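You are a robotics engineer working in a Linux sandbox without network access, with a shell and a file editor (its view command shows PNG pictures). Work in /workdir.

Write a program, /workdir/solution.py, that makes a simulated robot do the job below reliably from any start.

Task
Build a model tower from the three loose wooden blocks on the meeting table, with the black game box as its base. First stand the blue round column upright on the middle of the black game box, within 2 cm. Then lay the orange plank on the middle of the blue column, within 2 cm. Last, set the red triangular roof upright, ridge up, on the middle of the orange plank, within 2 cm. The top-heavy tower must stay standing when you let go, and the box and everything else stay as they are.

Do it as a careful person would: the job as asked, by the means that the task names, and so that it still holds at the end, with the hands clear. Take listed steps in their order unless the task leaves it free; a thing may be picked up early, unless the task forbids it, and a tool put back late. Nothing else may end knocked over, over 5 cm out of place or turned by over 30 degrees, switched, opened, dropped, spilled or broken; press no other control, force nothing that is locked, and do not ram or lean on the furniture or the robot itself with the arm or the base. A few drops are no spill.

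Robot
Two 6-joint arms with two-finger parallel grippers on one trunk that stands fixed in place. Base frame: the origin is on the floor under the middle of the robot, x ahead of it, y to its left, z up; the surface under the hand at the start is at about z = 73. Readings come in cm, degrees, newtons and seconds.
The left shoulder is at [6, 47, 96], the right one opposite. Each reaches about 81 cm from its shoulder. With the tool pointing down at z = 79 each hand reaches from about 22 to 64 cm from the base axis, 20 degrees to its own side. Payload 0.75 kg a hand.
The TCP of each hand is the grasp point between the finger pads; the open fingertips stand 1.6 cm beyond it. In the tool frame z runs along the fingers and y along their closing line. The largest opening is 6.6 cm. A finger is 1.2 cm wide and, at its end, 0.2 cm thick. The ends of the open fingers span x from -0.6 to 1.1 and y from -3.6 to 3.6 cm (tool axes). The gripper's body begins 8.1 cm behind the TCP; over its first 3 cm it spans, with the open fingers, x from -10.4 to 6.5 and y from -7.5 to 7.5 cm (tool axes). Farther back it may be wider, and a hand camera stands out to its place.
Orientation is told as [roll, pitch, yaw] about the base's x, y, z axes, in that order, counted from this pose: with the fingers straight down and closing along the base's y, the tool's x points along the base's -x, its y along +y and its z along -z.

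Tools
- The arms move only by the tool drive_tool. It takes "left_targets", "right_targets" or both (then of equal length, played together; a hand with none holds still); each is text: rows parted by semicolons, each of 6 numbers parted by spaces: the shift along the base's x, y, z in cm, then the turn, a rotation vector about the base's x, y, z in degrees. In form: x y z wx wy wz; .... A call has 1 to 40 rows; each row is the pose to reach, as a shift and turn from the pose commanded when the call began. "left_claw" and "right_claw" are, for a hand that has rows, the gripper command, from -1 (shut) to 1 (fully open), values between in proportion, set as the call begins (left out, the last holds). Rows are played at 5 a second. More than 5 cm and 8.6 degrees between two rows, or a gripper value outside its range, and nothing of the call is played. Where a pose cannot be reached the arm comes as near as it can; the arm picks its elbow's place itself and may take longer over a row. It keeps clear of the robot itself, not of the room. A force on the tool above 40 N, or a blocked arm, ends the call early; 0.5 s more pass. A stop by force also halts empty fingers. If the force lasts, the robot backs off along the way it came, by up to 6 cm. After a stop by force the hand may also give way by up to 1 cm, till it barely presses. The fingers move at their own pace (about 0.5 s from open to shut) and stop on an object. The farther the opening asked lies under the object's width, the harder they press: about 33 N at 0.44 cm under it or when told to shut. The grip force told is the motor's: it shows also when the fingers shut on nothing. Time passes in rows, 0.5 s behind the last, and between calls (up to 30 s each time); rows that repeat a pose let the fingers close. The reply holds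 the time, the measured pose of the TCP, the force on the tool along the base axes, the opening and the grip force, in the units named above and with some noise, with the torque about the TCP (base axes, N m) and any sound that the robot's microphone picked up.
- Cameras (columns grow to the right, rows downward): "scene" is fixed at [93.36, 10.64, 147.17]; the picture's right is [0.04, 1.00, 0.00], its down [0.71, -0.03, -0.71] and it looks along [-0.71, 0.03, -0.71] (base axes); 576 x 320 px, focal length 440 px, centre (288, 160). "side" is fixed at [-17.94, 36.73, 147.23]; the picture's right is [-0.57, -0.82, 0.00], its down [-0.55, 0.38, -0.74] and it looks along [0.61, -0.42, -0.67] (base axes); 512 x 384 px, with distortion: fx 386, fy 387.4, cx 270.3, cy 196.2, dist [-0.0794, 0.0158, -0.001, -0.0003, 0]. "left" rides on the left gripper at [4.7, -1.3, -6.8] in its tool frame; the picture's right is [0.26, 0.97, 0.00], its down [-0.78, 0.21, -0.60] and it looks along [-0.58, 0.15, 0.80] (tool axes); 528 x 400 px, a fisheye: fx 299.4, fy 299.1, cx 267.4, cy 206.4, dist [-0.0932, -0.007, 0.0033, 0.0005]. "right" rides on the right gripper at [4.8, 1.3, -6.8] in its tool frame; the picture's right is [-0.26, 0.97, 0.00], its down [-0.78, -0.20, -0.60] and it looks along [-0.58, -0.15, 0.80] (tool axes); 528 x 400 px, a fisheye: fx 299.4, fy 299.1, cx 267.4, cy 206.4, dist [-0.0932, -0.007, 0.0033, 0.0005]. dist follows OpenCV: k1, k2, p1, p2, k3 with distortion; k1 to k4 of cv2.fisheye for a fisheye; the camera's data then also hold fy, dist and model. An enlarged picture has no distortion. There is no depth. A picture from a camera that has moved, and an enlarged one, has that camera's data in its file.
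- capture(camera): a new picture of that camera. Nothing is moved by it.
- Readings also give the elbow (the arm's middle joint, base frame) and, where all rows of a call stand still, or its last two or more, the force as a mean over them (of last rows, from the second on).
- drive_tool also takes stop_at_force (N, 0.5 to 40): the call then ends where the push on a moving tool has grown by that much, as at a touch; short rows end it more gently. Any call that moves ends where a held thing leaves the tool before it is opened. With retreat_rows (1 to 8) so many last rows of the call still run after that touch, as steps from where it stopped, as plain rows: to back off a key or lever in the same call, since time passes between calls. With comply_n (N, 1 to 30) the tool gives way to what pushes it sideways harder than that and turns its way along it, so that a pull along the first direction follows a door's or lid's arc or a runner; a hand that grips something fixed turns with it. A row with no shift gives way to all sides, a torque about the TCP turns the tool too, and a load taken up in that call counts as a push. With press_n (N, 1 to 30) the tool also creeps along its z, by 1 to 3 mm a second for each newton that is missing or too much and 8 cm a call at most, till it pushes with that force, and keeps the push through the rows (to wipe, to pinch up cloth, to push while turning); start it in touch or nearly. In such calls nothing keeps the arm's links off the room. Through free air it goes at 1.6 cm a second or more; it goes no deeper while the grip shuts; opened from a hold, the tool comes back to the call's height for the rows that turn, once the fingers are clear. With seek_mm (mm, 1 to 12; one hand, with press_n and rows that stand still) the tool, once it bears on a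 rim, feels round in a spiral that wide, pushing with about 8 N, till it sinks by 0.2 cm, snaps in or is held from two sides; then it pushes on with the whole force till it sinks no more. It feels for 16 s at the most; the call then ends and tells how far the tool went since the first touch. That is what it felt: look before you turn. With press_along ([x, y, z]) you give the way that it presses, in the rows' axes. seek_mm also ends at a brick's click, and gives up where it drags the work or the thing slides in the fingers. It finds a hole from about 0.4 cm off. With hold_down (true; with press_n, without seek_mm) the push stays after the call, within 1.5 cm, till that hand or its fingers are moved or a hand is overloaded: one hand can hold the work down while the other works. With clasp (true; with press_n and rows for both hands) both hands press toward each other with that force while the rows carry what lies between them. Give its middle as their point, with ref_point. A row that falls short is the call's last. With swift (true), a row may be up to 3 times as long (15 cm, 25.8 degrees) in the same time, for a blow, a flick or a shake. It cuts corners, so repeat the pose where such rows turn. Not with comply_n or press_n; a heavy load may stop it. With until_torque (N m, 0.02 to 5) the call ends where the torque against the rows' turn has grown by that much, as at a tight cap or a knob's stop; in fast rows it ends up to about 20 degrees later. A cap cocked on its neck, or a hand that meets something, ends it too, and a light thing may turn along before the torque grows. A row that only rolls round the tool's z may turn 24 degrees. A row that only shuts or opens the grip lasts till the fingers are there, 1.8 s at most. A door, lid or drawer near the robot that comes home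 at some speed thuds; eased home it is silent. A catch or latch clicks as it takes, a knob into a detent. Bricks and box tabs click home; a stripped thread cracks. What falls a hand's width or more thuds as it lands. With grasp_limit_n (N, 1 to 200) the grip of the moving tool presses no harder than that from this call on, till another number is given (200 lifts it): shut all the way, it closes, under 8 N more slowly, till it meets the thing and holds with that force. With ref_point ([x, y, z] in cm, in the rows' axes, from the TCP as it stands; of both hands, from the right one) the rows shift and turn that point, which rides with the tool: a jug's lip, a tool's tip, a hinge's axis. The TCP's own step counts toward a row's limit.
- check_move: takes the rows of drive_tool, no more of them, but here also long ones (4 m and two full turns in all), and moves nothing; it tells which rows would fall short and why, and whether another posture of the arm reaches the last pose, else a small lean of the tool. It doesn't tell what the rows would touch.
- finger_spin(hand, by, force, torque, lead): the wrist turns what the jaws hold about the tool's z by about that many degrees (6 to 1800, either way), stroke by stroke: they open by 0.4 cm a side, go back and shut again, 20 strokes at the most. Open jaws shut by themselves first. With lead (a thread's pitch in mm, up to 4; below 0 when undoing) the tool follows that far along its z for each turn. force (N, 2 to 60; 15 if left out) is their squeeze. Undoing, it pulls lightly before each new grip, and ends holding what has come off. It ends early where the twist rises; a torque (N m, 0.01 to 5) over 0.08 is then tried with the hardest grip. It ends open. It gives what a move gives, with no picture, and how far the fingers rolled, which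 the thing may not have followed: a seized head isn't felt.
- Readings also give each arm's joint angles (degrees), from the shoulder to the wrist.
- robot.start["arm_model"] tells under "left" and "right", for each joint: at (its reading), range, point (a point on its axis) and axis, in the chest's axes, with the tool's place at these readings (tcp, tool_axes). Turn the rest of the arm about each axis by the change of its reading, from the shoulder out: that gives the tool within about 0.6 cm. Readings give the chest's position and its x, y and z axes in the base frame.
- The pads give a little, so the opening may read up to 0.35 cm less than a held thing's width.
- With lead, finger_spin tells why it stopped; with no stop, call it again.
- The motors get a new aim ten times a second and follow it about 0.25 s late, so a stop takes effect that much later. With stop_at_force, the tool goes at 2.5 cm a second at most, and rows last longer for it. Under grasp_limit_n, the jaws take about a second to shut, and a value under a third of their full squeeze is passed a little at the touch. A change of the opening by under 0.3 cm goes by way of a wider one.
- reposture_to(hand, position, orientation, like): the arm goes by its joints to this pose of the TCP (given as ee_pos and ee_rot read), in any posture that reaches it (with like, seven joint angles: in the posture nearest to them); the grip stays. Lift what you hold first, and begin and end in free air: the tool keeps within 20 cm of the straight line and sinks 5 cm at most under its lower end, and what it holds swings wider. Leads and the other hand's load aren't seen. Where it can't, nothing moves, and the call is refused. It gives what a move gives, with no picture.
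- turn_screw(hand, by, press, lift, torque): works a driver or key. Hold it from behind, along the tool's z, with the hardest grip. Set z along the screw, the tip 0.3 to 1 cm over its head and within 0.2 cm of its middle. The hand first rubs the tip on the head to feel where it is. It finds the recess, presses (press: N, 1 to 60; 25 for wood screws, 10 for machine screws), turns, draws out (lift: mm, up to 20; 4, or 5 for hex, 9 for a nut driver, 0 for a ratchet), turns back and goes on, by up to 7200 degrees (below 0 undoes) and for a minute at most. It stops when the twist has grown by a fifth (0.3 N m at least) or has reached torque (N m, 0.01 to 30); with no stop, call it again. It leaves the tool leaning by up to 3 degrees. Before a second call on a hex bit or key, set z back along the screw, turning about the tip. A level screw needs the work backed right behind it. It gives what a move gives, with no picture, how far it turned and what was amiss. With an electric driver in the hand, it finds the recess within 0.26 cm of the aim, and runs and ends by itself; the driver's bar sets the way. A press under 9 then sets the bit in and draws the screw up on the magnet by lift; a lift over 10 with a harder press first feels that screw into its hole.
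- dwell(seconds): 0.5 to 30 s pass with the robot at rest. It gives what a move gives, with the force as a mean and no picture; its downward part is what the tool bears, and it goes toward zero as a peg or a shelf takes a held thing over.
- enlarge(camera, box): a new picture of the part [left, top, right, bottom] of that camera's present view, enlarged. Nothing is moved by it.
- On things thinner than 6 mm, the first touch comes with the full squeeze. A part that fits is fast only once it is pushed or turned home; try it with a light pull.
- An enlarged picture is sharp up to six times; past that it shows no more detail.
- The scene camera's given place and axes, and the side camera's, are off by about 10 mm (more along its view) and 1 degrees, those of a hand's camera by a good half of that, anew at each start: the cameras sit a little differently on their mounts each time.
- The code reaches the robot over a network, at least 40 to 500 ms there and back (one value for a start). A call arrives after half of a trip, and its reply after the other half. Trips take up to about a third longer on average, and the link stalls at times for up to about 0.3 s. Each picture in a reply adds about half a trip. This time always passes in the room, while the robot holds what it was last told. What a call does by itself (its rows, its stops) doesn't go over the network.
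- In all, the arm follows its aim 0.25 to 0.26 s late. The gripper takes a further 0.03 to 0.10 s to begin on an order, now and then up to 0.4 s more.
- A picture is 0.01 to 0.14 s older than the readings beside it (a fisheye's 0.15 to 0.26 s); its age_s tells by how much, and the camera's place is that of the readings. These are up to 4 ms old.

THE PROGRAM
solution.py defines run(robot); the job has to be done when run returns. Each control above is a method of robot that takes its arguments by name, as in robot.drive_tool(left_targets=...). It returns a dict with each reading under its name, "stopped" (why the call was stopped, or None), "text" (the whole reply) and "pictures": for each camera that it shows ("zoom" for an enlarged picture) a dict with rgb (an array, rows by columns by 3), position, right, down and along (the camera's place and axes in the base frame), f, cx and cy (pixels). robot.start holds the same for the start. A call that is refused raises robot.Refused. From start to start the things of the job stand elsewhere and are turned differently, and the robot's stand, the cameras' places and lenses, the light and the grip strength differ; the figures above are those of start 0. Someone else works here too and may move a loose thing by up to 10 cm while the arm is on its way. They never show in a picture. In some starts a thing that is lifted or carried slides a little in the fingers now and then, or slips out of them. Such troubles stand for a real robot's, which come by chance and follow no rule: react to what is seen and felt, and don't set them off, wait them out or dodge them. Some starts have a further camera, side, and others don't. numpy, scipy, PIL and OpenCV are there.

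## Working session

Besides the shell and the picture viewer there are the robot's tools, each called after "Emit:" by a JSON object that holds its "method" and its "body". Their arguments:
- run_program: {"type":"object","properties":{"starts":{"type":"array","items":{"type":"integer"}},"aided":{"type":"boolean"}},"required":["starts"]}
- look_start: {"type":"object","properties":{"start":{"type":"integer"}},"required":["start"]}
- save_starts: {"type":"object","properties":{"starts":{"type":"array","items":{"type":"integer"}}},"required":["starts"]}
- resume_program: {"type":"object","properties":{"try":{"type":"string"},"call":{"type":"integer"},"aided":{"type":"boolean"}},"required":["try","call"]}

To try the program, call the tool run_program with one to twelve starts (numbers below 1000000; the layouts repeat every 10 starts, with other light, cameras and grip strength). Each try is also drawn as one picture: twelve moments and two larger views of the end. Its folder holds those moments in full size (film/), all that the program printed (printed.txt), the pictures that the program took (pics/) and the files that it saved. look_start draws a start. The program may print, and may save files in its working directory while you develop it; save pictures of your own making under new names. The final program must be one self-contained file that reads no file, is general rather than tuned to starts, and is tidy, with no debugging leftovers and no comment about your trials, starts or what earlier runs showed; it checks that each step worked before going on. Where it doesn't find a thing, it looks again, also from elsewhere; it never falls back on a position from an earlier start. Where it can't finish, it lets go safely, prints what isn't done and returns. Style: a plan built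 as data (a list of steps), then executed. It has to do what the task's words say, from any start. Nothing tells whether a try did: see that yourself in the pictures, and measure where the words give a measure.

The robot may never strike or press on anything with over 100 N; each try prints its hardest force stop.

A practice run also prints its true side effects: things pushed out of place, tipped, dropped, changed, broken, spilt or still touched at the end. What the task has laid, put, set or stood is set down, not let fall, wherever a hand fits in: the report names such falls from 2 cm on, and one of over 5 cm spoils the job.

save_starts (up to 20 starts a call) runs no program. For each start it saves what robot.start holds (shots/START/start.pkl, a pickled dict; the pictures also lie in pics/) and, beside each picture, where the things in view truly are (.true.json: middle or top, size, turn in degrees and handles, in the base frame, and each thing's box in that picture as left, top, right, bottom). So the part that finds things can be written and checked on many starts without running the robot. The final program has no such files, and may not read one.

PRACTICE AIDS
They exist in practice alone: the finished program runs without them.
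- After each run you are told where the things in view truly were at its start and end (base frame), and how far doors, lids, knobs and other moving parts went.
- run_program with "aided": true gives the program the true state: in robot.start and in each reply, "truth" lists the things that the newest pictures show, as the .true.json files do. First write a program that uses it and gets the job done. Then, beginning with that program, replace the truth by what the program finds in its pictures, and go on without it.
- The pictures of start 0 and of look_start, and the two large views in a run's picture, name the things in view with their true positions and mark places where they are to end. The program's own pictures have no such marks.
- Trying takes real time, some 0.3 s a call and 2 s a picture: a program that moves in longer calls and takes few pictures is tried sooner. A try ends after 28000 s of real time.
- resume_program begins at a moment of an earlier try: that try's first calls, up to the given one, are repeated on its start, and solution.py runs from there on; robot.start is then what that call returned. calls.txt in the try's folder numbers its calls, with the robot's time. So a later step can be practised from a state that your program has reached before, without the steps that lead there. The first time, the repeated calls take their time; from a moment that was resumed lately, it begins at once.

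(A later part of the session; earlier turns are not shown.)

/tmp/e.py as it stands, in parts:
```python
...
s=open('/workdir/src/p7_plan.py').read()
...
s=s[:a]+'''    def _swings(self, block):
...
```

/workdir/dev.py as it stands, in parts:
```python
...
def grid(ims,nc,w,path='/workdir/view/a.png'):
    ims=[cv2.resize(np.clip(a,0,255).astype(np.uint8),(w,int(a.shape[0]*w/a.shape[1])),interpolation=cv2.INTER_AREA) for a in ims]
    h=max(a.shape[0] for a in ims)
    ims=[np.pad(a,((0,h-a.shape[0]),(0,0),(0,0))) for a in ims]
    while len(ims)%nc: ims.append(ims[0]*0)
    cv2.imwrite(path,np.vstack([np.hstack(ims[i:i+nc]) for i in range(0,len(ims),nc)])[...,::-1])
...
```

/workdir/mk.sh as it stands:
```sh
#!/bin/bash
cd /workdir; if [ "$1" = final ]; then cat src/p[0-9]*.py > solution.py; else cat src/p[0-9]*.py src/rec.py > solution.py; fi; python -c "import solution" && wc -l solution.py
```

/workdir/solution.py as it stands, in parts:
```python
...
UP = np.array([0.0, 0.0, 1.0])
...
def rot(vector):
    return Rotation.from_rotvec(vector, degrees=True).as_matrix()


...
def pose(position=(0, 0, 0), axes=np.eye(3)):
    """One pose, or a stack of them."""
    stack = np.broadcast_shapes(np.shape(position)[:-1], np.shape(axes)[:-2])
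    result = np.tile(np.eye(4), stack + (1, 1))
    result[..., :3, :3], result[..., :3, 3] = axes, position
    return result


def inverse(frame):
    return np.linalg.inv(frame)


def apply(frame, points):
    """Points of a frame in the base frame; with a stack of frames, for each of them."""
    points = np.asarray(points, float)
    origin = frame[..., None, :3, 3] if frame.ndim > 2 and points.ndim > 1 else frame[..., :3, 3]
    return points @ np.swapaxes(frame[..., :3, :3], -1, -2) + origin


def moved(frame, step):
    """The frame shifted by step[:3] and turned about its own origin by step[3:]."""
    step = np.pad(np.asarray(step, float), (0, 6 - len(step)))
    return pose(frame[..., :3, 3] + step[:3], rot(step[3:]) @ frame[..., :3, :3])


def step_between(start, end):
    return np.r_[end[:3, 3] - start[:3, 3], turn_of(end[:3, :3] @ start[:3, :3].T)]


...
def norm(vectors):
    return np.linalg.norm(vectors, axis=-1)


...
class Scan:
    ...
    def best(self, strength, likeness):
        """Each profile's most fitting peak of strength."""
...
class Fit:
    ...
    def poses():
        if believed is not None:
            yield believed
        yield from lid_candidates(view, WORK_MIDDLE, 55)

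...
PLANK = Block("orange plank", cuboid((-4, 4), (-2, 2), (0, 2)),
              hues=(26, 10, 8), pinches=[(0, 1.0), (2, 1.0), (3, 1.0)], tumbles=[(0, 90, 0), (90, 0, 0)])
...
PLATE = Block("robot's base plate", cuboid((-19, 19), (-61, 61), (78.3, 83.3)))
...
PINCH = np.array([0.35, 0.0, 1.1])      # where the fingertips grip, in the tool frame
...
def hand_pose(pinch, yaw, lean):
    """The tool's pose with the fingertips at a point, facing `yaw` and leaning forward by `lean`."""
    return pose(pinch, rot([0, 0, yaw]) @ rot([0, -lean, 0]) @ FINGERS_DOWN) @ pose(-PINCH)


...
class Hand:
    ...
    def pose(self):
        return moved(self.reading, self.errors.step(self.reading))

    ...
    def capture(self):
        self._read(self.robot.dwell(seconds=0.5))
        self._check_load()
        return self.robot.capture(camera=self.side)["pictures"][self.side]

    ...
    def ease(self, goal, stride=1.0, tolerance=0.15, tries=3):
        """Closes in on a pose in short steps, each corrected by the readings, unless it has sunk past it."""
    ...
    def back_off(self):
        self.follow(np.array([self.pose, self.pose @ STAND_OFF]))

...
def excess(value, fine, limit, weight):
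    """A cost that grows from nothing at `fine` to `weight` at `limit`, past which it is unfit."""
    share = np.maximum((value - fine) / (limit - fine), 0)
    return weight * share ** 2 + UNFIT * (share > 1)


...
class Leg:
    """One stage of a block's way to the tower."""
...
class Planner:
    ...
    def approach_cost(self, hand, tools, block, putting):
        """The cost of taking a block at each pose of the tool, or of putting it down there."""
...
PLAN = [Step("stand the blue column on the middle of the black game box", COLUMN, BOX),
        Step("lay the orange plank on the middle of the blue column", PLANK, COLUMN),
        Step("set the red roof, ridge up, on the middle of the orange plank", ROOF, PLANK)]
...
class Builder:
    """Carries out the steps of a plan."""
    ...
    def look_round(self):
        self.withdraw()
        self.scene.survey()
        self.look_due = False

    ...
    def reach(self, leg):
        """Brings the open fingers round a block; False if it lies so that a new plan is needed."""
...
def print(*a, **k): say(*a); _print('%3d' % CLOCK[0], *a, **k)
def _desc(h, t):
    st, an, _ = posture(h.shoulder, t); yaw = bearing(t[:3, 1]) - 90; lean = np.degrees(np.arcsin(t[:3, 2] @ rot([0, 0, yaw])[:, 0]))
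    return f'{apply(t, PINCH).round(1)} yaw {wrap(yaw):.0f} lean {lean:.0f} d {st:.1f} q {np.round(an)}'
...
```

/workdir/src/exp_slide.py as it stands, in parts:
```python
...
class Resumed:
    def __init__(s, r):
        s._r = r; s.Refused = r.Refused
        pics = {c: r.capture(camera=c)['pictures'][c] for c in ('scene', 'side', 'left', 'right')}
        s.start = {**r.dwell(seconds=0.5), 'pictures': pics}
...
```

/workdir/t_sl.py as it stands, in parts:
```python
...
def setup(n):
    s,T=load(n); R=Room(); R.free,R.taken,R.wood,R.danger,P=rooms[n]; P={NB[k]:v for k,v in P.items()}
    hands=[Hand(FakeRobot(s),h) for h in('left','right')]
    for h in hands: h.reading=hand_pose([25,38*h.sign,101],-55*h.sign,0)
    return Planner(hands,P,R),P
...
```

```bash
cd /workdir && cat > src/exp_swing.py <<'EOF'

# ================================================================ practice: swings of the plank
def truth(robot):
    t = [t for t in robot.capture(camera='scene')['truth'] if t['name'] == 'toy plank'][0]
    return pose([*t['centre'][:2], t['centre'][2] - 1], rot([0, 0, t['yaw']]))
def force(robot):
    b = Builder(robot, PLAN); h = b.hands[0]
    for heading, radius, length, offset, lean in TRIALS:
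        try:
            if b.look_due: b.look_round()
            f = b.poses[PLANK]; best = []
            for end, sense, flip in product((0, 180), (-1, 1), (1, -1)):
                facing = pose(axes=rot(end * UP)); finger = np.array([-5.3, -offset * sense, 1.5])
                pivot = finger * [1, 1, 0] + radius * np.array([np.sin(np.radians(heading)), sense * np.cos(np.radians(heading)), 0])
                finger, pivot = apply(facing, [finger, pivot])
                way = f @ pose(pivot, rot(np.outer(np.degrees(np.arange(0, length, .9) / radius), sense * UP))) @ pose(-pivot)
                grip = pose(finger, rot((end - sense * 35) * UP)) @ hand_pose([3.3, 0, 0], 90 * sense * flip, lean * flip)
                stroke = apply(way, finger) - apply(f, finger)
                cost = b.planner.approach_cost(h, np.array([moved(f @ grip, s) for s in stroke[::3]]), PLANK, False).max()
                gap = min(o.gap(g, apply(way, PLANK.cores)).min() for o, g in b.poses.items() if o is not PLANK)
                best.append((cost + excess(gap, 6, 1, 5) + .5 * norm(way[-1][:2, 3] - [57, 24]), Leg('swing', h, PLANK, grip, way[-1], 0, stroke), end, sense))
            cost, leg, end, sense = min(best, key=lambda x: x[0])
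            print('TRIAL', heading, radius, length, offset, lean, round(cost, 1), _desc(h, f @ leg.grip))
            if cost > 100: continue
            if not b.reach(leg): print('no reach'); continue
            t0 = truth(robot); f = b.poses[PLANK]; F = f @ pose(axes=rot(end * UP)); T0 = t0 if t0[:3, 0] @ F[:3, 0] > 0 else t0 @ pose(axes=rot(180 * UP))
            for shift in leg.stroke[1:]:
                h.ease(moved(f @ leg.grip, shift), tries=0); t = truth(robot); s = step_between(t0, t)
                A = apply(inverse(F) @ h.pose, PINCH) - 3.3 * rot(-sense * 35 * UP)[:, 0]
                print('   finger', A * [1, sense, 1], 'plank', (s[:3] @ T0[:3, :3]) * [1, sense, 1], round(s[5] * sense))
            robot.capture(camera='left')
            h.back_off(); b.poses[PLANK] = leg.spot; b.look_due = True
        except Trouble as t: print('trouble', t); b.look_due = True
_run = force
EOF
./mk.sh && cat src/exp_swing.py >> solution.py && echo "TRIALS=[(42,12.7,9.5,.7,30),(55,7,8,.3,30),(55,12,8,0,30),(65,6,7,0,15)]" >> solution.py
```

```text
1854 solution.py
```

Emit:
{"method": "run_program", "body": {"starts": [56], "aided": true}}

```text
start 56: the program ran to its end; ended at 80 s after 41 calls; force stops 0; side effects: none; picture: runs/019_start56/film.png
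truly, at the start (base frame, cm): toy column middle [50.3, 21.8, 75.5], turned 86.0 degrees; game box middle [51.8, -3.8, 75.0], turned -56.0 degrees; toy plank middle [63.6, 18.2, 74.0], turned -135.0 degrees; toy roof middle [29.0, -17.8, 74.7], turned -135.0 degrees; torn carton front flap middle [61.8, 54.5, 96.6], turned to 100.0 degrees (shut 0.0, open 130.0)
truly, at the end (base frame, cm): toy column middle [50.3, 21.8, 75.5], turned 86.0 degrees; game box middle [51.8, -3.8, 75.0], turned -56.0 degrees; toy plank middle [66.1, 20.4, 74.0], turned -155.0 degrees; toy roof middle [29.0, -17.8, 74.7], turned -135.0 degrees; torn carton middle [79.8, 44.9, 83.0], turned -118.0 degrees; bag of wetsuits middle [79.8, 44.9, 91.3], turned -118.0 degrees; torn carton front flap middle [61.8, 54.5, 96.6], turned to 100.0 degrees (shut 0.0, open 130.0); swim fin middle [91.9, 31.8, 108.4], turned -52.0 degrees
truly, parts that move: torn carton front flap turns from 0 (shut) to 130 (open) degrees: 100 at the start, 100 to 100 on the way, 100 at the end
  0 TRIAL 42 12.7 9.5 0.7 30 117.2 [59.4 18.2 74.5] yaw -10 lean 30 d 51.2 q [ 24.  28. -41.  29.]
  0 TRIAL 55 7 8 0.3 30 110.4 [59.7 17.9 74.5] yaw 170 lean -30 d 51.0 q [ 24.  28. 138.  29.]
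  0 TRIAL 55 12 8 0 30 108.9 [59.9 17.7 74.5] yaw 170 lean -30 d 51.3 q [ 24.  28. 139.  28.]
  0 TRIAL 65 6 7 0 15 10.1 [59.9 17.7 74.5] yaw 170 lean -15 d 55.9 q [  7.  52. 156.  21.]
 26    finger [-5.29 -0.62  0.73] plank [ 0. -0.  0.] 0
 29    finger [-4.19 -1.89  0.7 ] plank [ 0.35 -0.07  0.  ] 2
 31    finger [-3.35 -2.49  0.96] plank [ 0.99 -0.14  0.  ] 6
 33    finger [-2.94 -2.56  1.47] plank [ 1.34 -0.07  0.  ] 8
 35    finger [-2.05 -3.    1.56] plank [ 2.05 -0.07  0.  ] 12
 37    finger [-1.29 -3.32  1.57] plank [2.55 0.   0.  ] 16
 39    finger [-0.44 -3.36  1.93] plank [3.25 0.14 0.  ] 20
```

```bash
cd /workdir && cp /tmp/final_v5.py solution.py && export OMP_NUM_THREADS=1 && cat > t_wood.py <<'EOF'
from t_sl import *
ims=[]
for n in map(int,sys.argv[1:]):
    pl,P=setup(n); R=pl.room
    im=np.dstack([R.danger[...,1]*255,R.wood*140,R.taken*120]).astype(np.uint8)
    im=cv2.resize(im,None,fx=8,fy=8,interpolation=cv2.INTER_NEAREST)
    for b,f in P.items():
        if b is not PLATE:
            for p in apply(f,b.cores): cv2.circle(im,tuple(np.int32(((p-R.LOW)/R.CELL+.5)[1::-1]*8)),1,(255,255,255),-1)
    cv2.circle(im,tuple(np.int32(((P[PLANK][:3,3]-R.LOW)/R.CELL+.5)[1::-1]*8)),int(10/1.5*8),(255,255,0),1)
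    cv2.putText(im,str(n),(5,30),0,1,(255,255,0),2); ims.append(im)
grid(ims,3,600)
EOF
python t_wood.py 6 106 3 2 8 4
```

```text
(no output)
```

View /workdir/view/a.png

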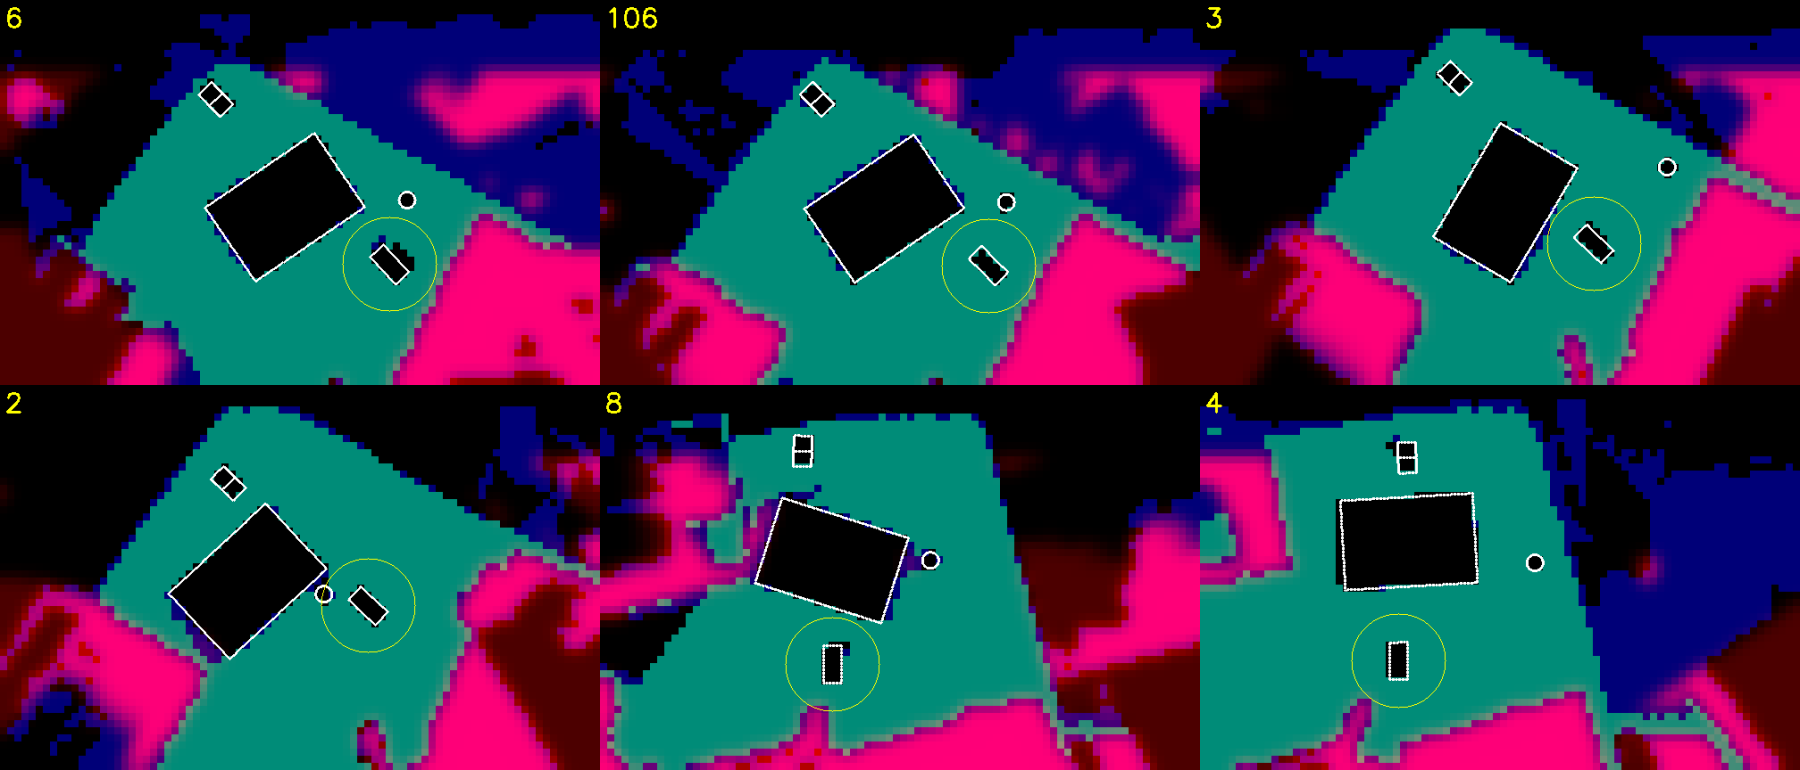

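```bash
cd /workdir && export OMP_NUM_THREADS=1 && grep -n "" runs/015_start105/calls.txt | sed -n 30,62p | cut -d: -f2 | tr '\n' ';' && python - <<'EOF'
s=open('/workdir/src/exp_swing.py').read()
s=s.replace("def force(robot):\n    b = Builder(robot, PLAN)",open('/workdir/src/exp_slide.py').read().split('def truth')[0].split('moment\n')[1]+"def force(robot):\n    b = Builder(Resumed(robot), PLAN)").replace("-offset * sense, 1.5]","-offset * sense, 1.35]")
s=s.replace("for c in ('scene', 'side', 'left', 'right')","for c in CAMS")
open('/workdir/src/exp_swing.py','w').write(s)
EOF
ls runs/015_start105/pics | head -9 | tr '\n' ' '; ./mk.sh && cat src/exp_swing.py >> solution.py && echo "CAMS=('scene','left','right');TRIALS=[(42,12.7,9.5,.7,15),(55,12,9,0,15),(50,20,9,.3,15),(60,12,9,-.7,15),(42,12.7,9.5,.7,38)]" >> solution.py
```

```text
30 68.5 s dwell;31 68.8 s capture;32 72.1 s drive_tool;33 73.4 s drive_tool;34 74.6 s drive_tool;35 75.6 s drive_tool;36 76.6 s drive_tool;37 78.0 s dwell;38 78.3 s capture;39 81.2 s drive_tool;40 82.6 s dwell;41 82.9 s capture;42 85.7 s drive_tool;43 86.8 s drive_tool;44 87.8 s drive_tool;45 90.4 s drive_tool;46 92.3 s drive_tool;47 93.6 s dwell;48 93.9 s capture;49 98.9 s drive_tool;50 100.2 s dwell;51 100.5 s capture;52 102.0 s drive_tool;53 103.2 s drive_tool;54 104.4 s drive_tool;55 105.7 s drive_tool;56 106.7 s drive_tool;57 107.7 s drive_tool;58 109.0 s drive_tool;59 110.4 s dwell;60 110.7 s capture;61 112.1 s drive_tool;62 113.3 s drive_tool;000_left.json 000_left.png 000_right.json 000_right.png 000_scene.json 000_scene.png 000_side.json 000_side.png 005_left.json 1854 solution.py
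```

```bash
cd /workdir && sed -i "s/CAMS=('scene','left','right')/CAMS=('scene','side','left','right')/" solution.py && tail -1 solution.py
```

```text
CAMS=('scene','side','left','right');TRIALS=[(42,12.7,9.5,.7,15),(55,12,9,0,15),(50,20,9,.3,15),(60,12,9,-.7,15),(42,12.7,9.5,.7,38)]
```

Emit:
{"method": "resume_program", "body": {"try": "015_start105", "call": 48, "aided": true}}

```text
start 105: the program ran to its end; ended at 188 s after 62 calls; force stops 0; side effects: none; picture: runs/020_start105/film.png
truly, at the start (base frame, cm): toy column middle [42.2, 23.0, 75.5], turned 50.0 degrees; game box middle [36.2, 6.5, 75.0], turned 127.0 degrees; toy plank middle [55.2, 18.5, 74.0], turned -135.0 degrees; toy roof middle [25.7, -17.3, 74.7], turned -135.0 degrees; torn carton front flap middle [51.2, 58.0, 96.6], turned to 100.0 degrees (shut 0.0, open 130.0); bag of wetsuits middle [69.2, 48.5, 91.3], turned -118.0 degrees; torn carton middle [69.2, 48.5, 83.0], turned -118.0 degrees
truly, at the end (base frame, cm): toy column middle [36.4, 6.5, 79.5], turned 49.0 degrees; game box middle [36.2, 6.5, 75.0], turned 127.0 degrees; toy plank middle [57.8, 20.6, 74.0], turned -156.0 degrees; toy roof middle [25.7, -17.3, 74.7], turned -135.0 degrees; torn carton front flap middle [51.2, 58.3, 96.6], turned to 100.0 degrees (shut 0.0, open 130.0)
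truly, parts that move: torn carton front flap turns from 0 (shut) to 130 (open) degrees: 100 at the start, 100 to 100 on the way, 100 at the end
  5 TRIAL 42 12.7 9.5 0.7 15 7.7 [51.8 18.6 74.4] yaw 171 lean -15 d 48.6 q [ 10.  39. 147.  35.]
 31    finger [-4.88 -1.31  0.94] plank [ 0. -0.  0.] 0
 34    finger [-4.35 -1.88  0.67] plank [ 0.14 -0.    0.  ] 1
 37    finger [-3.07 -2.37  1.2 ] plank [1.34 0.07 0.  ] 7
 39    finger [-2.26 -2.63  1.4 ] plank [1.98 0.14 0.  ] 10
 41    finger [-1.64 -3.2   1.32] plank [2.4  0.14 0.  ] 14
 43    finger [-0.79 -3.49  1.37] plank [3.04 0.21 0.  ] 19
 45    finger [ 0.2  -3.84  1.37] plank [3.32 0.35 0.  ] 21
 47    finger [ 0.91 -3.99  1.47] plank [3.32 0.35 0.  ] 21
 50    finger [ 1.94 -3.79  1.97] plank [3.32 0.35 0.  ] 21
 53    finger [ 1.95 -3.56  1.9 ] plank [3.32 0.35 0.  ] 21
 62 TRIAL 55 12 9 0 15 115.6 [54.9 21.6 74.3] yaw -32 lean 15 d 50.0 q [-2. 39.  7. 33.]
 62 TRIAL 50 20 9 0.3 15 115.7 [54.8 21.9 74.3] yaw -32 lean 15 d 49.8 q [-2. 39.  7. 33.]
 62 TRIAL 60 12 9 -0.7 15 115.2 [55.2 21.  74.3] yaw -32 lean 15 d 50.5 q [-2. 40.  6. 32.]
 62 TRIAL 42 12.7 9.5 0.7 38 110.8 [54.6 22.3 74.3] yaw -32 lean 38 d 42.2 q [-94.   4.  99.  39.]
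```

```bash
cd /workdir; ls; wc -l src/*.py; wc -l /tmp/final_v5.py; diff <(cat src_v5/p[0-9]*.py) /tmp/final_v5.py && echo same; cat mk.sh
```

```text
a.txt
all_src.py
b.txt
cams.pkl
cand.pkl
dev.py
dev_lid.py
ed.py
held.pkl
held.sh
lib_dev.py
mk.sh
mk_held.py
o2.txt
pics
rooms0.pkl
rooms106.pkl
rooms20.pkl
rooms30.pkl
rooms_new0.pkl
runs
shots
solution.py
src
src_v0
src_v1
src_v2
src_v3
src_v4
src_v5
start0
t_a.py
t_al.py
t_b.py
t_blk.py
t_blk2.py
t_blk3.py
t_calls.py
t_col.py
t_err.py
t_find.py
t_fing.py
t_held.py
t_held2.py
t_held_seq.py
t_held_show.py
t_insp.py
t_joint.py
t_lid.py
t_load.py
t_looks.py
t_map.py
t_mc.py
t_mc2.py
t_mc3.py
t_mc4.py
t_mc5.py
t_merit.py
t_merit2.py
t_park.py
t_plan.py
t_plate.py
t_room.py
t_route.py
t_show.py
t_sl.py
t_start.py
t_start_noside.py
t_tab.py
t_tab2.py
t_tmp.py
t_tumble.py
t_wood.py
view
    31 src/base0.py
    34 src/exp1.py
    30 src/exp_slide.py
    40 src/exp_swing.py
    13 src/force_slide.py
    31 src/mess.py
     5 src/noside.py
   239 src/p1_geom.py
   229 src/p2_lid.py
    48 src/p3_fingers.py
   277 src/p4_blocks.py
    63 src/p5_room.py
   245 src/p6_arm.py
   253 src/p7_plan.py
   420 src/p8_job.py
    80 src/rec.py
  2038 total
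1774 /tmp/final_v5.py
same
#!/bin/bash
cd /workdir; if [ "$1" = final ]; then cat src/p[0-9]*.py > solution.py; else cat src/p[0-9]*.py src/rec.py > solution.py; fi; python -c "import solution" && wc -l solution.py
```

```bash
cd /workdir; for f in src/p[0-9]*.py; do b=$(basename $f); diff -u src_v5/$b $f; done
```

```text
--- src_v5/p1_geom.py	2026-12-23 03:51:50.078364051 +0000
+++ src/p1_geom.py	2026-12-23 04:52:43.694236635 +0000
@@ -9,7 +9,7 @@
 from collections import Counter
 from contextlib import suppress
 from copy import copy
-from dataclasses import dataclass
+from dataclasses import dataclass, replace
 from itertools import product
 
 import cv2
--- src_v5/p6_arm.py	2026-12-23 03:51:50.078393241 +0000
+++ src/p6_arm.py	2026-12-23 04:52:43.694351555 +0000
@@ -16,7 +16,10 @@
 
 
 def posture(shoulder, poses):
-    """For poses of a tool: the arm's stretch, the wrist's three angles and points of the forearm."""
+    """For poses of a tool: the arm's stretch, its angles and points of the forearm.
+
+    The angles are the wrist's three, and the upper arm's over the level.
+    """
     wrist, fingers = apply(poses, WRIST), poses[..., :3, 2]
     line, stretch = unit(wrist - shoulder), norm(wrist - shoulder)
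     level = unit(np.cross(UP, line))
@@ -24,7 +27,7 @@
     forearm = line * np.cos(bend) + np.cross(level, line) * np.sin(bend)
     hinge = unit(np.cross(forearm, fingers))
     angles = (angle_about(forearm, level, hinge), angle_about(hinge, forearm, fingers),
-              angle_about(fingers, hinge, poses[..., :3, 1]))
+              angle_about(fingers, hinge, poses[..., :3, 1]), 90 - tilt_of(line) + np.degrees(bend[..., 0]))
     points = [wrist - back * forearm + 3 * (side * level - UP) for back in (5, 10, 15) for side in (-1, 1)]
     return stretch, angles, np.stack(points, -2)
 
@@ -191,13 +194,6 @@
                 return True
         return False
 
-    def wipe(self, shift):
-        """Sinks till it pushes lightly on what is below, keeps that up through a shift, and rises."""
-        shares = np.clip(np.arange(-14, 26) / 24, 0, 1)
-        self._drive(np.outer(shares, np.r_[shift, 0, 0, 0]), press_n=5, press_along=[0, 0, -1])
-        self._drive(np.outer(range(2, 9, 2), np.r_[UP, 0, 0, 0]))
-        self.lead[2] = SAG
-
     def back_off(self):
         self.follow(np.array([self.pose, self.pose @ STAND_OFF]))
 
--- src_v5/p7_plan.py	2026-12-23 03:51:50.078350331 +0000
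+++ src/p7_plan.py	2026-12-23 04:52:43.694030164 +0000
@@ -2,7 +2,7 @@
 
 UNFIT = 100.0                           # the cost of anything that can't be done
 RELAY_COST = 4.0                        # of putting a block down on the way and gripping it anew
-AWKWARD = 16.0                          # the cost beyond which a block is rather slid nearer first
+AWKWARD = 16.0                          # the cost beyond which a block is rather swung round first
 HOVER = 4.0                             # how high over its place a block is first held
 
 
@@ -15,12 +15,13 @@
 @dataclass
 class Leg:
     """One stage of a block's way to the tower."""
-    deed: str                   # to "carry" it, to "slide" it or to "tip over" it
+    deed: str                   # to "carry" it, to "swing" it or to "tip over" it
     hand: Hand
     block: Block
     grip: np.ndarray            # the tool in the block's frame as the deed begins
     spot: np.ndarray            # a pose on the table to bring it into, if any
     cost: float
+    stroke: np.ndarray = None   # the shifts through which a finger pushes it
 
 
 class Planner:
@@ -33,10 +34,10 @@
 
     def cost(self, hand, tools, aside=None, most_danger=np.inf):
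         """The cost of each pose of the tool. `aside` is a block that the fingers are meant to reach."""
-        stretch, (roll, pitch, twist), forearm = posture(hand.shoulder, tools)
+        stretch, (roll, pitch, twist, lift), forearm = posture(hand.shoulder, tools)
         cost = (excess(stretch, 53.5, 59.5, 4.3) + excess(stretch, 58.3, 59.5, 6) + excess(stretch, 32, 26, 2)
                 + excess(abs(roll), 45, 100, 2) + excess(pitch, 30, 14, 2) + excess(pitch, 105, 120, 2)
-                + excess(abs(twist), 40, 168, 0.8))
+                + excess(abs(twist), 40, 168, 0.8) + excess(lift, 15, 9.2, 5))
         chosen = cost < UNFIT
         tools = tools[chosen]
         fingers = FINGER_BODY + [0, FULLY_OPEN / 2, 0]
@@ -92,7 +93,7 @@
         """The best next thing to do with a block to get it onto its base; with no base, out of the way."""
         legs = self._nudges(block) if block.on_side(self.poses[block]) else self._carries(block, base)
         if block is PLANK and all(leg.cost > AWKWARD for leg in legs):
-            legs += self._slides(block)
+            legs += self._swings(block)
         if not any(leg.cost < UNFIT for leg in legs):
             raise Trouble(f"neither hand can get at the {block.name} and take it to its place")
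         return min(legs, key=lambda leg: leg.cost)
@@ -120,24 +121,27 @@
                     puts = np.minimum(puts, there + onward)
         return legs
 
-    def _slides(self, block):
-        """The ways to slide a flat block, by fingertips on its trailing half, to where it can be gripped."""
+    def _swings(self, block):
+        """The ways to turn a flat block so that it can be gripped: an open finger pushes one end round."""
         frame, (grips, grip_cost) = self.poses[block], self.grips(block)
-        choices = list(product((0, 2.3), range(0, 360, 15), (0, 25, 40, 53)))
-        touches = np.array([hand_pose([along, 0, block.height + 2.5], *turn) for along, *turn in choices])
-        before = self._costs(block, frame, touches, False) + [0.5 * along for along, *_ in choices]
+        stances = list(product((25, 35, 50), (1, -1), (0, 15, 30, 38, 45, 52)))
         legs = []
-        for length, heading in product((5, 10), range(0, 360, 30)) if abs(frame[2, 2]) > 0.9 else ():
-            direction = rot(heading * UP)[:, 0]
-            way = np.array([moved(frame, cm * direction) for cm in range(1, length + 1)])
+        for end, sense in product((0, 180), (-1, 1)) if frame[2, 2] > 0.9 else ():
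+            facing = pose(axes=rot(end * UP))
+            finger, pivot = apply(facing, [[block.low[0] - 1.3, -0.7 * sense, 1.5], [3, 9 * sense, 0]])
+            way = frame @ pose(pivot, rot(np.outer(range(0, 41, 4), sense * UP))) @ pose(-pivot)
             gaps = np.min([other.gap(there, apply(way, block.cores)).min(-1)
                            for other, there in self.poses.items() if other is not block], 0)
-            if gaps.min() > 1 and self.room.on_table(apply(way[-1], block.corners)).all():
-                onward = (self._costs(block, way[-1], grips, False) + grip_cost).min()
-                onward += RELAY_COST + excess(gaps.mean(), 4, 1, 3)
-                costs = np.maximum(before, self._costs(block, way[-1], touches, False)) + onward
-                legs.append(self._leg("slide", block, touches, costs, way[-1]))
-                legs[-1].grip[1, 3] -= 0.9 * direction @ frame[:3, 1]
+            if gaps.min() > 0 and self.room.on_table(apply(way[-1], block.corners)).all():
+                stroke = apply(way, finger) - apply(frame, finger)
+                touches = np.array([pose(finger, rot((end - sense * slant) * UP))
+                                    @ hand_pose([FULLY_OPEN / 2, 0, 0], 90 * sense * flip, lean * flip)
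+                                    for slant, flip, lean in stances])
+                tools = np.array([moved(frame @ touches, shift) for shift in stroke[::5]])
+                costs = np.array([self.approach_cost(hand, tools, block, False).max(0) for hand in self.hands])
+                costs += (self._costs(block, way[-1], grips, False) + grip_cost).min() + RELAY_COST
+                costs += excess(gaps.min(), 3, 0, 2) + [(slant < 30) for slant, *_ in stances]
+                legs.append(replace(self._leg("swing", block, touches, costs[:, None], way[-1]), stroke=stroke))
         return legs
 
     def _nudges(self, block):
--- src_v5/p8_job.py	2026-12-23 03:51:50.078375071 +0000
+++ src/p8_job.py	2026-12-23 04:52:43.694586655 +0000
@@ -254,7 +254,7 @@
         """Takes a block up for its base, or brings it into a pose from which that can be done."""
         leg = self.planner.next_leg(block, base)
         if self.reach(leg):
-            {"carry": self.carry, "slide": self.slide, "tip over": self.tip_over}[leg.deed](leg)
+            {"carry": self.carry, "swing": self.swing, "tip over": self.tip_over}[leg.deed](leg)
 
     def reach(self, leg):
         """Brings the open fingers round a block; False if it lies so that a new plan is needed."""
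@@ -291,16 +291,16 @@
         if leg.spot is not None:
             self.put_on_table(hand, block.alike(leg.spot))
 
-    def slide(self, leg):
-        """Slides a block over the table with a light push of the fingertips on its top."""
+    def swing(self, leg):
+        """Pushes one end of a block round with the finger that is next to it, and checks that it turned."""
         hand, block = leg.hand, leg.block
-        start = self.poses[block][:3, 3]
-        hand.shut()
-        hand.wipe((leg.spot[:3, 3] - start) * [1, 1, 0])
-        self.poses[block] = leg.spot
+        frame, self.poses[block] = self.poses[block], leg.spot
+        for shift in leg.stroke[1:]:
+            hand.ease(moved(frame @ leg.grip, shift), tries=0)
+        hand.back_off()
         self.look_round()
-        if block in self.poses and norm((self.poses[block][:3, 3] - start)[:2]) < 2:
-            raise Trouble(f"the {block.name} did not slide along")
+        if block in self.poses and abs(self.poses[block][:3, 0] @ frame[:3, 1]) < 0.2:
+            raise Trouble(f"the {block.name} did not swing round")
 
     def tip_over(self, leg):
         """Pushes the top of a block with the finger that is next to it, till it settles on its foot."""
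```

```bash
cd /workdir; cp /tmp/final_v5.py final_v5_backup.txt; cp /tmp/final_v5.py solution.py; cat src/p1_geom.py src/p5_room.py
```

```text
"""Builds a tower on the black game box: blue column, orange plank, red roof.

The arms' readings are a few degrees off, so every grasp and every set-down is steered by the
hand's own camera: the known shapes of the blocks and the print on the box's lid are fitted to
its pictures, which gives the true pose of the hand against the work.

Lengths are in cm, angles in degrees, poses are 4 x 4 matrices in the base frame.
"""
from collections import Counter
from contextlib import suppress
from copy import copy
from dataclasses import dataclass, replace
from itertools import product

import cv2
import numpy as np
from scipy.linalg import block_diag
from scipy.ndimage import distance_transform_edt, gaussian_filter, gaussian_filter1d, map_coordinates
from scipy.spatial import ConvexHull
from scipy.spatial.transform import Rotation

TABLE_Z = 73.0
BOX_SIZE = np.array([28.0, 19.0, 4.0])
LID_Z = TABLE_Z + BOX_SIZE[2]
WORK_MIDDLE = np.array([45.0, 0.0])
UP = np.array([0.0, 0.0, 1.0])
FINGERS_DOWN = np.diag([-1.0, 1.0, -1.0])
FIRM = (1e-3,) * 6                      # the slack of a pose that is taken as known


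class Trouble(Exception):
    """A step did not work out; the message tells what was seen or felt."""

    most_repeats = 5                    # how often the same may happen before the job is given up


class Dropped(Trouble):
    """A block has left the fingers at some place."""

    most_repeats = 12

    def __init__(self, block, place):
        super().__init__(f"the {block.name} is no longer between the fingers")
        self.block, self.place = block, place


class Hopeless(Trouble):
    """A trouble that no further try would get round."""

    most_repeats = 1


# ---------------------------------------------------------------- geometry

def rot(vector):
    return Rotation.from_rotvec(vector, degrees=True).as_matrix()


def turn_of(matrix):
    return Rotation.from_matrix(matrix).as_rotvec(degrees=True)


def pose(position=(0, 0, 0), axes=np.eye(3)):
    """One pose, or a stack of them."""
    stack = np.broadcast_shapes(np.shape(position)[:-1], np.shape(axes)[:-2])
    result = np.tile(np.eye(4), stack + (1, 1))
    result[..., :3, :3], result[..., :3, 3] = axes, position
    return result


def inverse(frame):
    return np.linalg.inv(frame)


def apply(frame, points):
    """Points of a frame in the base frame; with a stack of frames, for each of them."""
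    points = np.asarray(points, float)
    origin = frame[..., None, :3, 3] if frame.ndim > 2 and points.ndim > 1 else frame[..., :3, 3]
    return points @ np.swapaxes(frame[..., :3, :3], -1, -2) + origin


def moved(frame, step):
    """The frame shifted by step[:3] and turned about its own origin by step[3:]."""
    step = np.pad(np.asarray(step, float), (0, 6 - len(step)))
    return pose(frame[..., :3, 3] + step[:3], rot(step[3:]) @ frame[..., :3, :3])


def step_between(start, end):
    return np.r_[end[:3, 3] - start[:3, 3], turn_of(end[:3, :3] @ start[:3, :3].T)]


def doubt_of(slack):
    """The covariance of a pose that may be off by about this shift and turn."""
    return np.diag(np.square(slack))


def norm(vectors):
    return np.linalg.norm(vectors, axis=-1)


def unit(vectors):
    return vectors / np.maximum(norm(vectors), 1e-9)[..., None]


def wrap(angle, period=360.0):
    return (angle + period / 2) % period - period / 2


def bearing(vector):
    return np.degrees(np.arctan2(vector[..., 1], vector[..., 0]))


def angle_about(axis, start, end):
    return np.degrees(np.arctan2(np.sum(np.cross(start, end) * axis, -1), np.sum(start * end, -1)))


def tilt_of(direction):
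    return np.degrees(np.arccos(np.clip(direction[..., 2], -1, 1)))


def along_line(start, end, spacing, trim=0.0):
    """Evenly spread points of a segment, and its direction at each of them."""
    start, end = np.asarray(start, float), np.asarray(end, float)
    length, direction = norm(end - start), unit(end - start)
    count = max(1, round((length - 2 * trim) / spacing))
    marks = trim + (np.arange(count) + 0.5) / count * (length - 2 * trim)
    return start + marks[:, None] * direction, np.tile(direction, (count, 1))


# ---------------------------------------------------------------- pictures

class View:
    """A picture and its camera, which sits at `mount` on a `carrier` (a hand, or itself)."""

    def __init__(self, picture, carrier, doubt=doubt_of(FIRM), mount=np.eye(4)):
        self.rgb = cv2.GaussianBlur(picture["rgb"].astype(np.float32), (0, 0), 0.7)
        self.size = np.array(self.rgb.shape[1::-1])
        self.focal = np.array([picture["f"], picture.get("fy", picture["f"])], float)
        self.centre = np.array([picture["cx"], picture["cy"]]) - 0.5
        self.dist = np.asarray(picture.get("dist", np.zeros(5)), float)
        self.fisheye = picture.get("model") == "fisheye"
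        self.carrier, self.doubt, self.mount = carrier, doubt, mount
        self.dark_rim = np.zeros(self.rgb.shape[:2], bool)
        if self.fisheye:
            rows, columns = np.indices(self.dark_rim.shape)
            self.dark_rim = np.hypot(columns - self.centre[0], rows - self.centre[1]) > 0.93 * self.focal[0]
        self.fingers = np.zeros_like(self.dark_rim)     # pixels that show the camera's own fingers
        self.opening = 0.0                              # their gap, in which they hide nothing
        self.held = None                                # a block in the carrier, with its pose there
        self.screens = {}                               # poses of the blocks that may hide others

    @property
    def camera(self):
        return self.carrier @ self.mount

    def pixels(self, points):
        """Where points of the base frame fall; those out of the lens's field land far outside."""
        local = apply(inverse(self.camera), points)
        radius = np.maximum(norm(local[..., :2]), 1e-9)
        angle = np.arctan2(radius, local[..., 2])
        if self.fisheye:
            flat = local[..., :2] * (self._fisheye_radius(np.minimum(angle, 1.7)) / radius)[..., None]
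        else:
            flat = local[..., :2] * (np.tan(np.minimum(angle, 1.1)) / radius)[..., None]
            flat = self._distorted(flat)
        return flat * self.focal + self.centre

    def rays(self, pixels):
        """Directions in the base frame that the pixels look along."""
        seen = (np.asarray(pixels, float) - self.centre) / self.focal
        if self.fisheye:
            radius = np.maximum(norm(seen), 1e-9)
            angle = radius.copy()
            for _ in range(12):
                angle = np.minimum(angle + radius - self._fisheye_radius(angle), 1.5)
            flat = seen * (np.tan(angle) / radius)[..., None]
        else:
            flat = seen
            for _ in range(8):
                flat = flat + seen - self._distorted(flat)
        local = np.concatenate([flat, np.ones_like(flat[..., :1])], axis=-1)
        return unit(local) @ self.camera[:3, :3].T

    def on_level(self, pixels, height):
        """The points at that height which the pixels show."""
        rays, eye = self.rays(pixels), self.camera[:3, 3]
        return eye + rays * ((height - eye[2]) / np.minimum(rays[..., 2], -1e-3))[..., None]

    def shows(self, pixels, points=None):
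        """Whether the pixels, which are to show these points, lie in the picture and are not covered."""
        inside = np.all((pixels >= 1) & (pixels <= self.size - 2), axis=-1)
        column, row = np.moveaxis(np.clip(pixels + 0.5, 0, self.size - 1).astype(int), -1, 0)
        covered = self.fingers[row, column]
        if points is not None:
            covered = covered & (abs(apply(inverse(self.carrier), points)[..., 1]) > self.opening / 2 + 0.4)
        return inside & ~covered & ~self.dark_rim[row, column]

    def sees(self, points, shape=None):
        """Whether no known thing, other than their own shape, stands before the points."""
        clear = np.ones(points.shape[:-1], bool)
        held = {self.held[0]: self.carrier @ self.held[1]} if self.held else {}
        for block, frame in {**self.screens, **held}.items():
            if block is not shape:
                clear &= ~block.covers(frame, self.camera[:3, 3], points)
        return clear

    def scale(self, points):
        """Pixels per cm at these points."""
        return self.focal[0] / norm(points - self.camera[:3, 3])

    def play(self, point):
        """By how many pixels a point may be off, given the doubt about the camera's place."""
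        shift, turn = np.sqrt(np.diag(self.doubt).reshape(2, 3).mean(1))
        return shift * self.scale(point) + np.radians(turn) * self.focal[0]

    def sample(self, pixels, image=None):
        image = self.rgb if image is None else image
        where = [pixels[..., 1], pixels[..., 0]]
        if image.ndim == 2:
            return map_coordinates(image, where, order=1, mode="nearest")
        return np.stack([self.sample(pixels, image[..., c]) for c in range(image.shape[2])], -1)

    def _fisheye_radius(self, angle):
        return angle * np.polyval([*self.dist[3::-1], 1.0], angle ** 2)

    def _distorted(self, flat):
        k1, k2, p1, p2, k3 = self.dist
        x, y = flat[..., 0], flat[..., 1]
        r2 = x * x + y * y
        gain = np.polyval([k3, k2, k1, 1.0], r2)
        return np.stack([x * gain + 2 * p1 * x * y + p2 * (r2 + 2 * x * x),
                         y * gain + p1 * (r2 + 2 * y * y) + 2 * p2 * x * y], -1)


def told_pose(picture):
    axes = np.column_stack([picture["right"], picture["down"], picture["along"]])
    return pose(picture["position"], Rotation.from_matrix(axes).as_matrix())


# ---------------------------------------------------------------- free space

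class Room:
    """Where a hand may be. Space is free from where a camera saw table or floor through it, upward."""

    CELL = 1.5
    LOW, HIGH = np.array([9.0, -63.0, TABLE_Z]), np.array([90.0, 63.0, 116.0])

    def __init__(self):
        marks = [np.arange(low, high, self.CELL) for low, high in zip(self.LOW, self.HIGH)]
        self.cells = np.stack(np.meshgrid(*marks, indexing="ij"), -1)
        self.ground = self.cells[:, :, 0]
        rise = np.maximum(0, self.cells[..., 2] - PLATE.high[2])
        self.free = self.cells[..., 0] < PLATE.high[0] + 5 + 0.7 * rise     # the arms' own room
        self.taken = np.zeros(self.ground.shape[:2], bool)      # some other thing was seen there
        self.wood = np.zeros_like(self.taken)                   # the table's top was seen there
        self.danger = np.zeros(self.free.shape)

    def add(self, view):
        """Takes in a view; the known things that screen it count as free, as they are avoided anyway."""
        wood, bare, coloured = self._classify(view)
        pixels = view.pixels(self.cells)
        shown = view.shows(pixels)
        column, row = np.moveaxis(np.clip(pixels + 0.5, 0, view.size - 1).astype(int), -1, 0)
        self.free |= shown & bare[row, column] & (self.cells[..., 2] < view.camera[2, 3] - 3)
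        on_ground = shown[..., 0] & view.sees(self.ground)
        self.wood |= on_ground & wood[row, column][..., 0]
        self.taken |= on_ground & coloured[row, column][..., 0]
        for block, frame in view.screens.items():
            self.free[..., 0] |= block.gap(frame, self.ground) < 1.5
        filled = ~np.logical_or.accumulate(self.free, axis=2)
        self.danger = gaussian_filter(filled * np.where(self.taken, 1.0, 0.3)[..., None], 1.0)

    def danger_at(self, points):
        index = np.moveaxis((points - self.LOW) / self.CELL, -1, 0)
        return map_coordinates(self.danger, index, order=1, mode="nearest")

    def on_table(self, points):
        return map_coordinates(self.wood, ((points - self.LOW) / self.CELL)[:, :2].T, order=0)

    def spots(self, poses):
        """Places on the table with room for a block and a hand."""
        inland = distance_transform_edt(np.pad(self.wood, 1))[1:-1, 1:-1] * self.CELL
        spots = self.ground[::2, ::2][inland[::2, ::2] > 5.5]
        for block, frame in poses.items():
            spots = spots[block.gap(frame, spots) > 6.0]
        return spots

    @staticmethod
    def _classify(view):
        """The pixels that show the table's wood, those that show table or floor, and all but greys."""
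        red, green, blue = np.moveaxis(cv2.GaussianBlur(view.rgb, (0, 0), 1.5), -1, 0)
        redness = (red - green) / (red + 20)
        wood = (redness > 0.27) & (redness < 0.47) & (green > blue)
        level = np.percentile(red[wood], 60) if wood.any() else 255
        bare = (redness / 0.37 + 0.8 * blue / level > 1.05) & (redness < 0.47) & ~view.fingers
        bare = cv2.morphologyEx(np.uint8(bare), cv2.MORPH_CLOSE, np.ones((3, 3)))
        count, parts = cv2.connectedComponents(cv2.morphologyEx(bare, cv2.MORPH_OPEN, np.ones((5, 5))))
        on_table = np.bincount(parts[wood], minlength=count) > 0.015 * wood.size
        bare = on_table[parts] & (parts > 0)
        return wood & bare, bare, abs(red - blue) > 0.2 * (red + 20)
```

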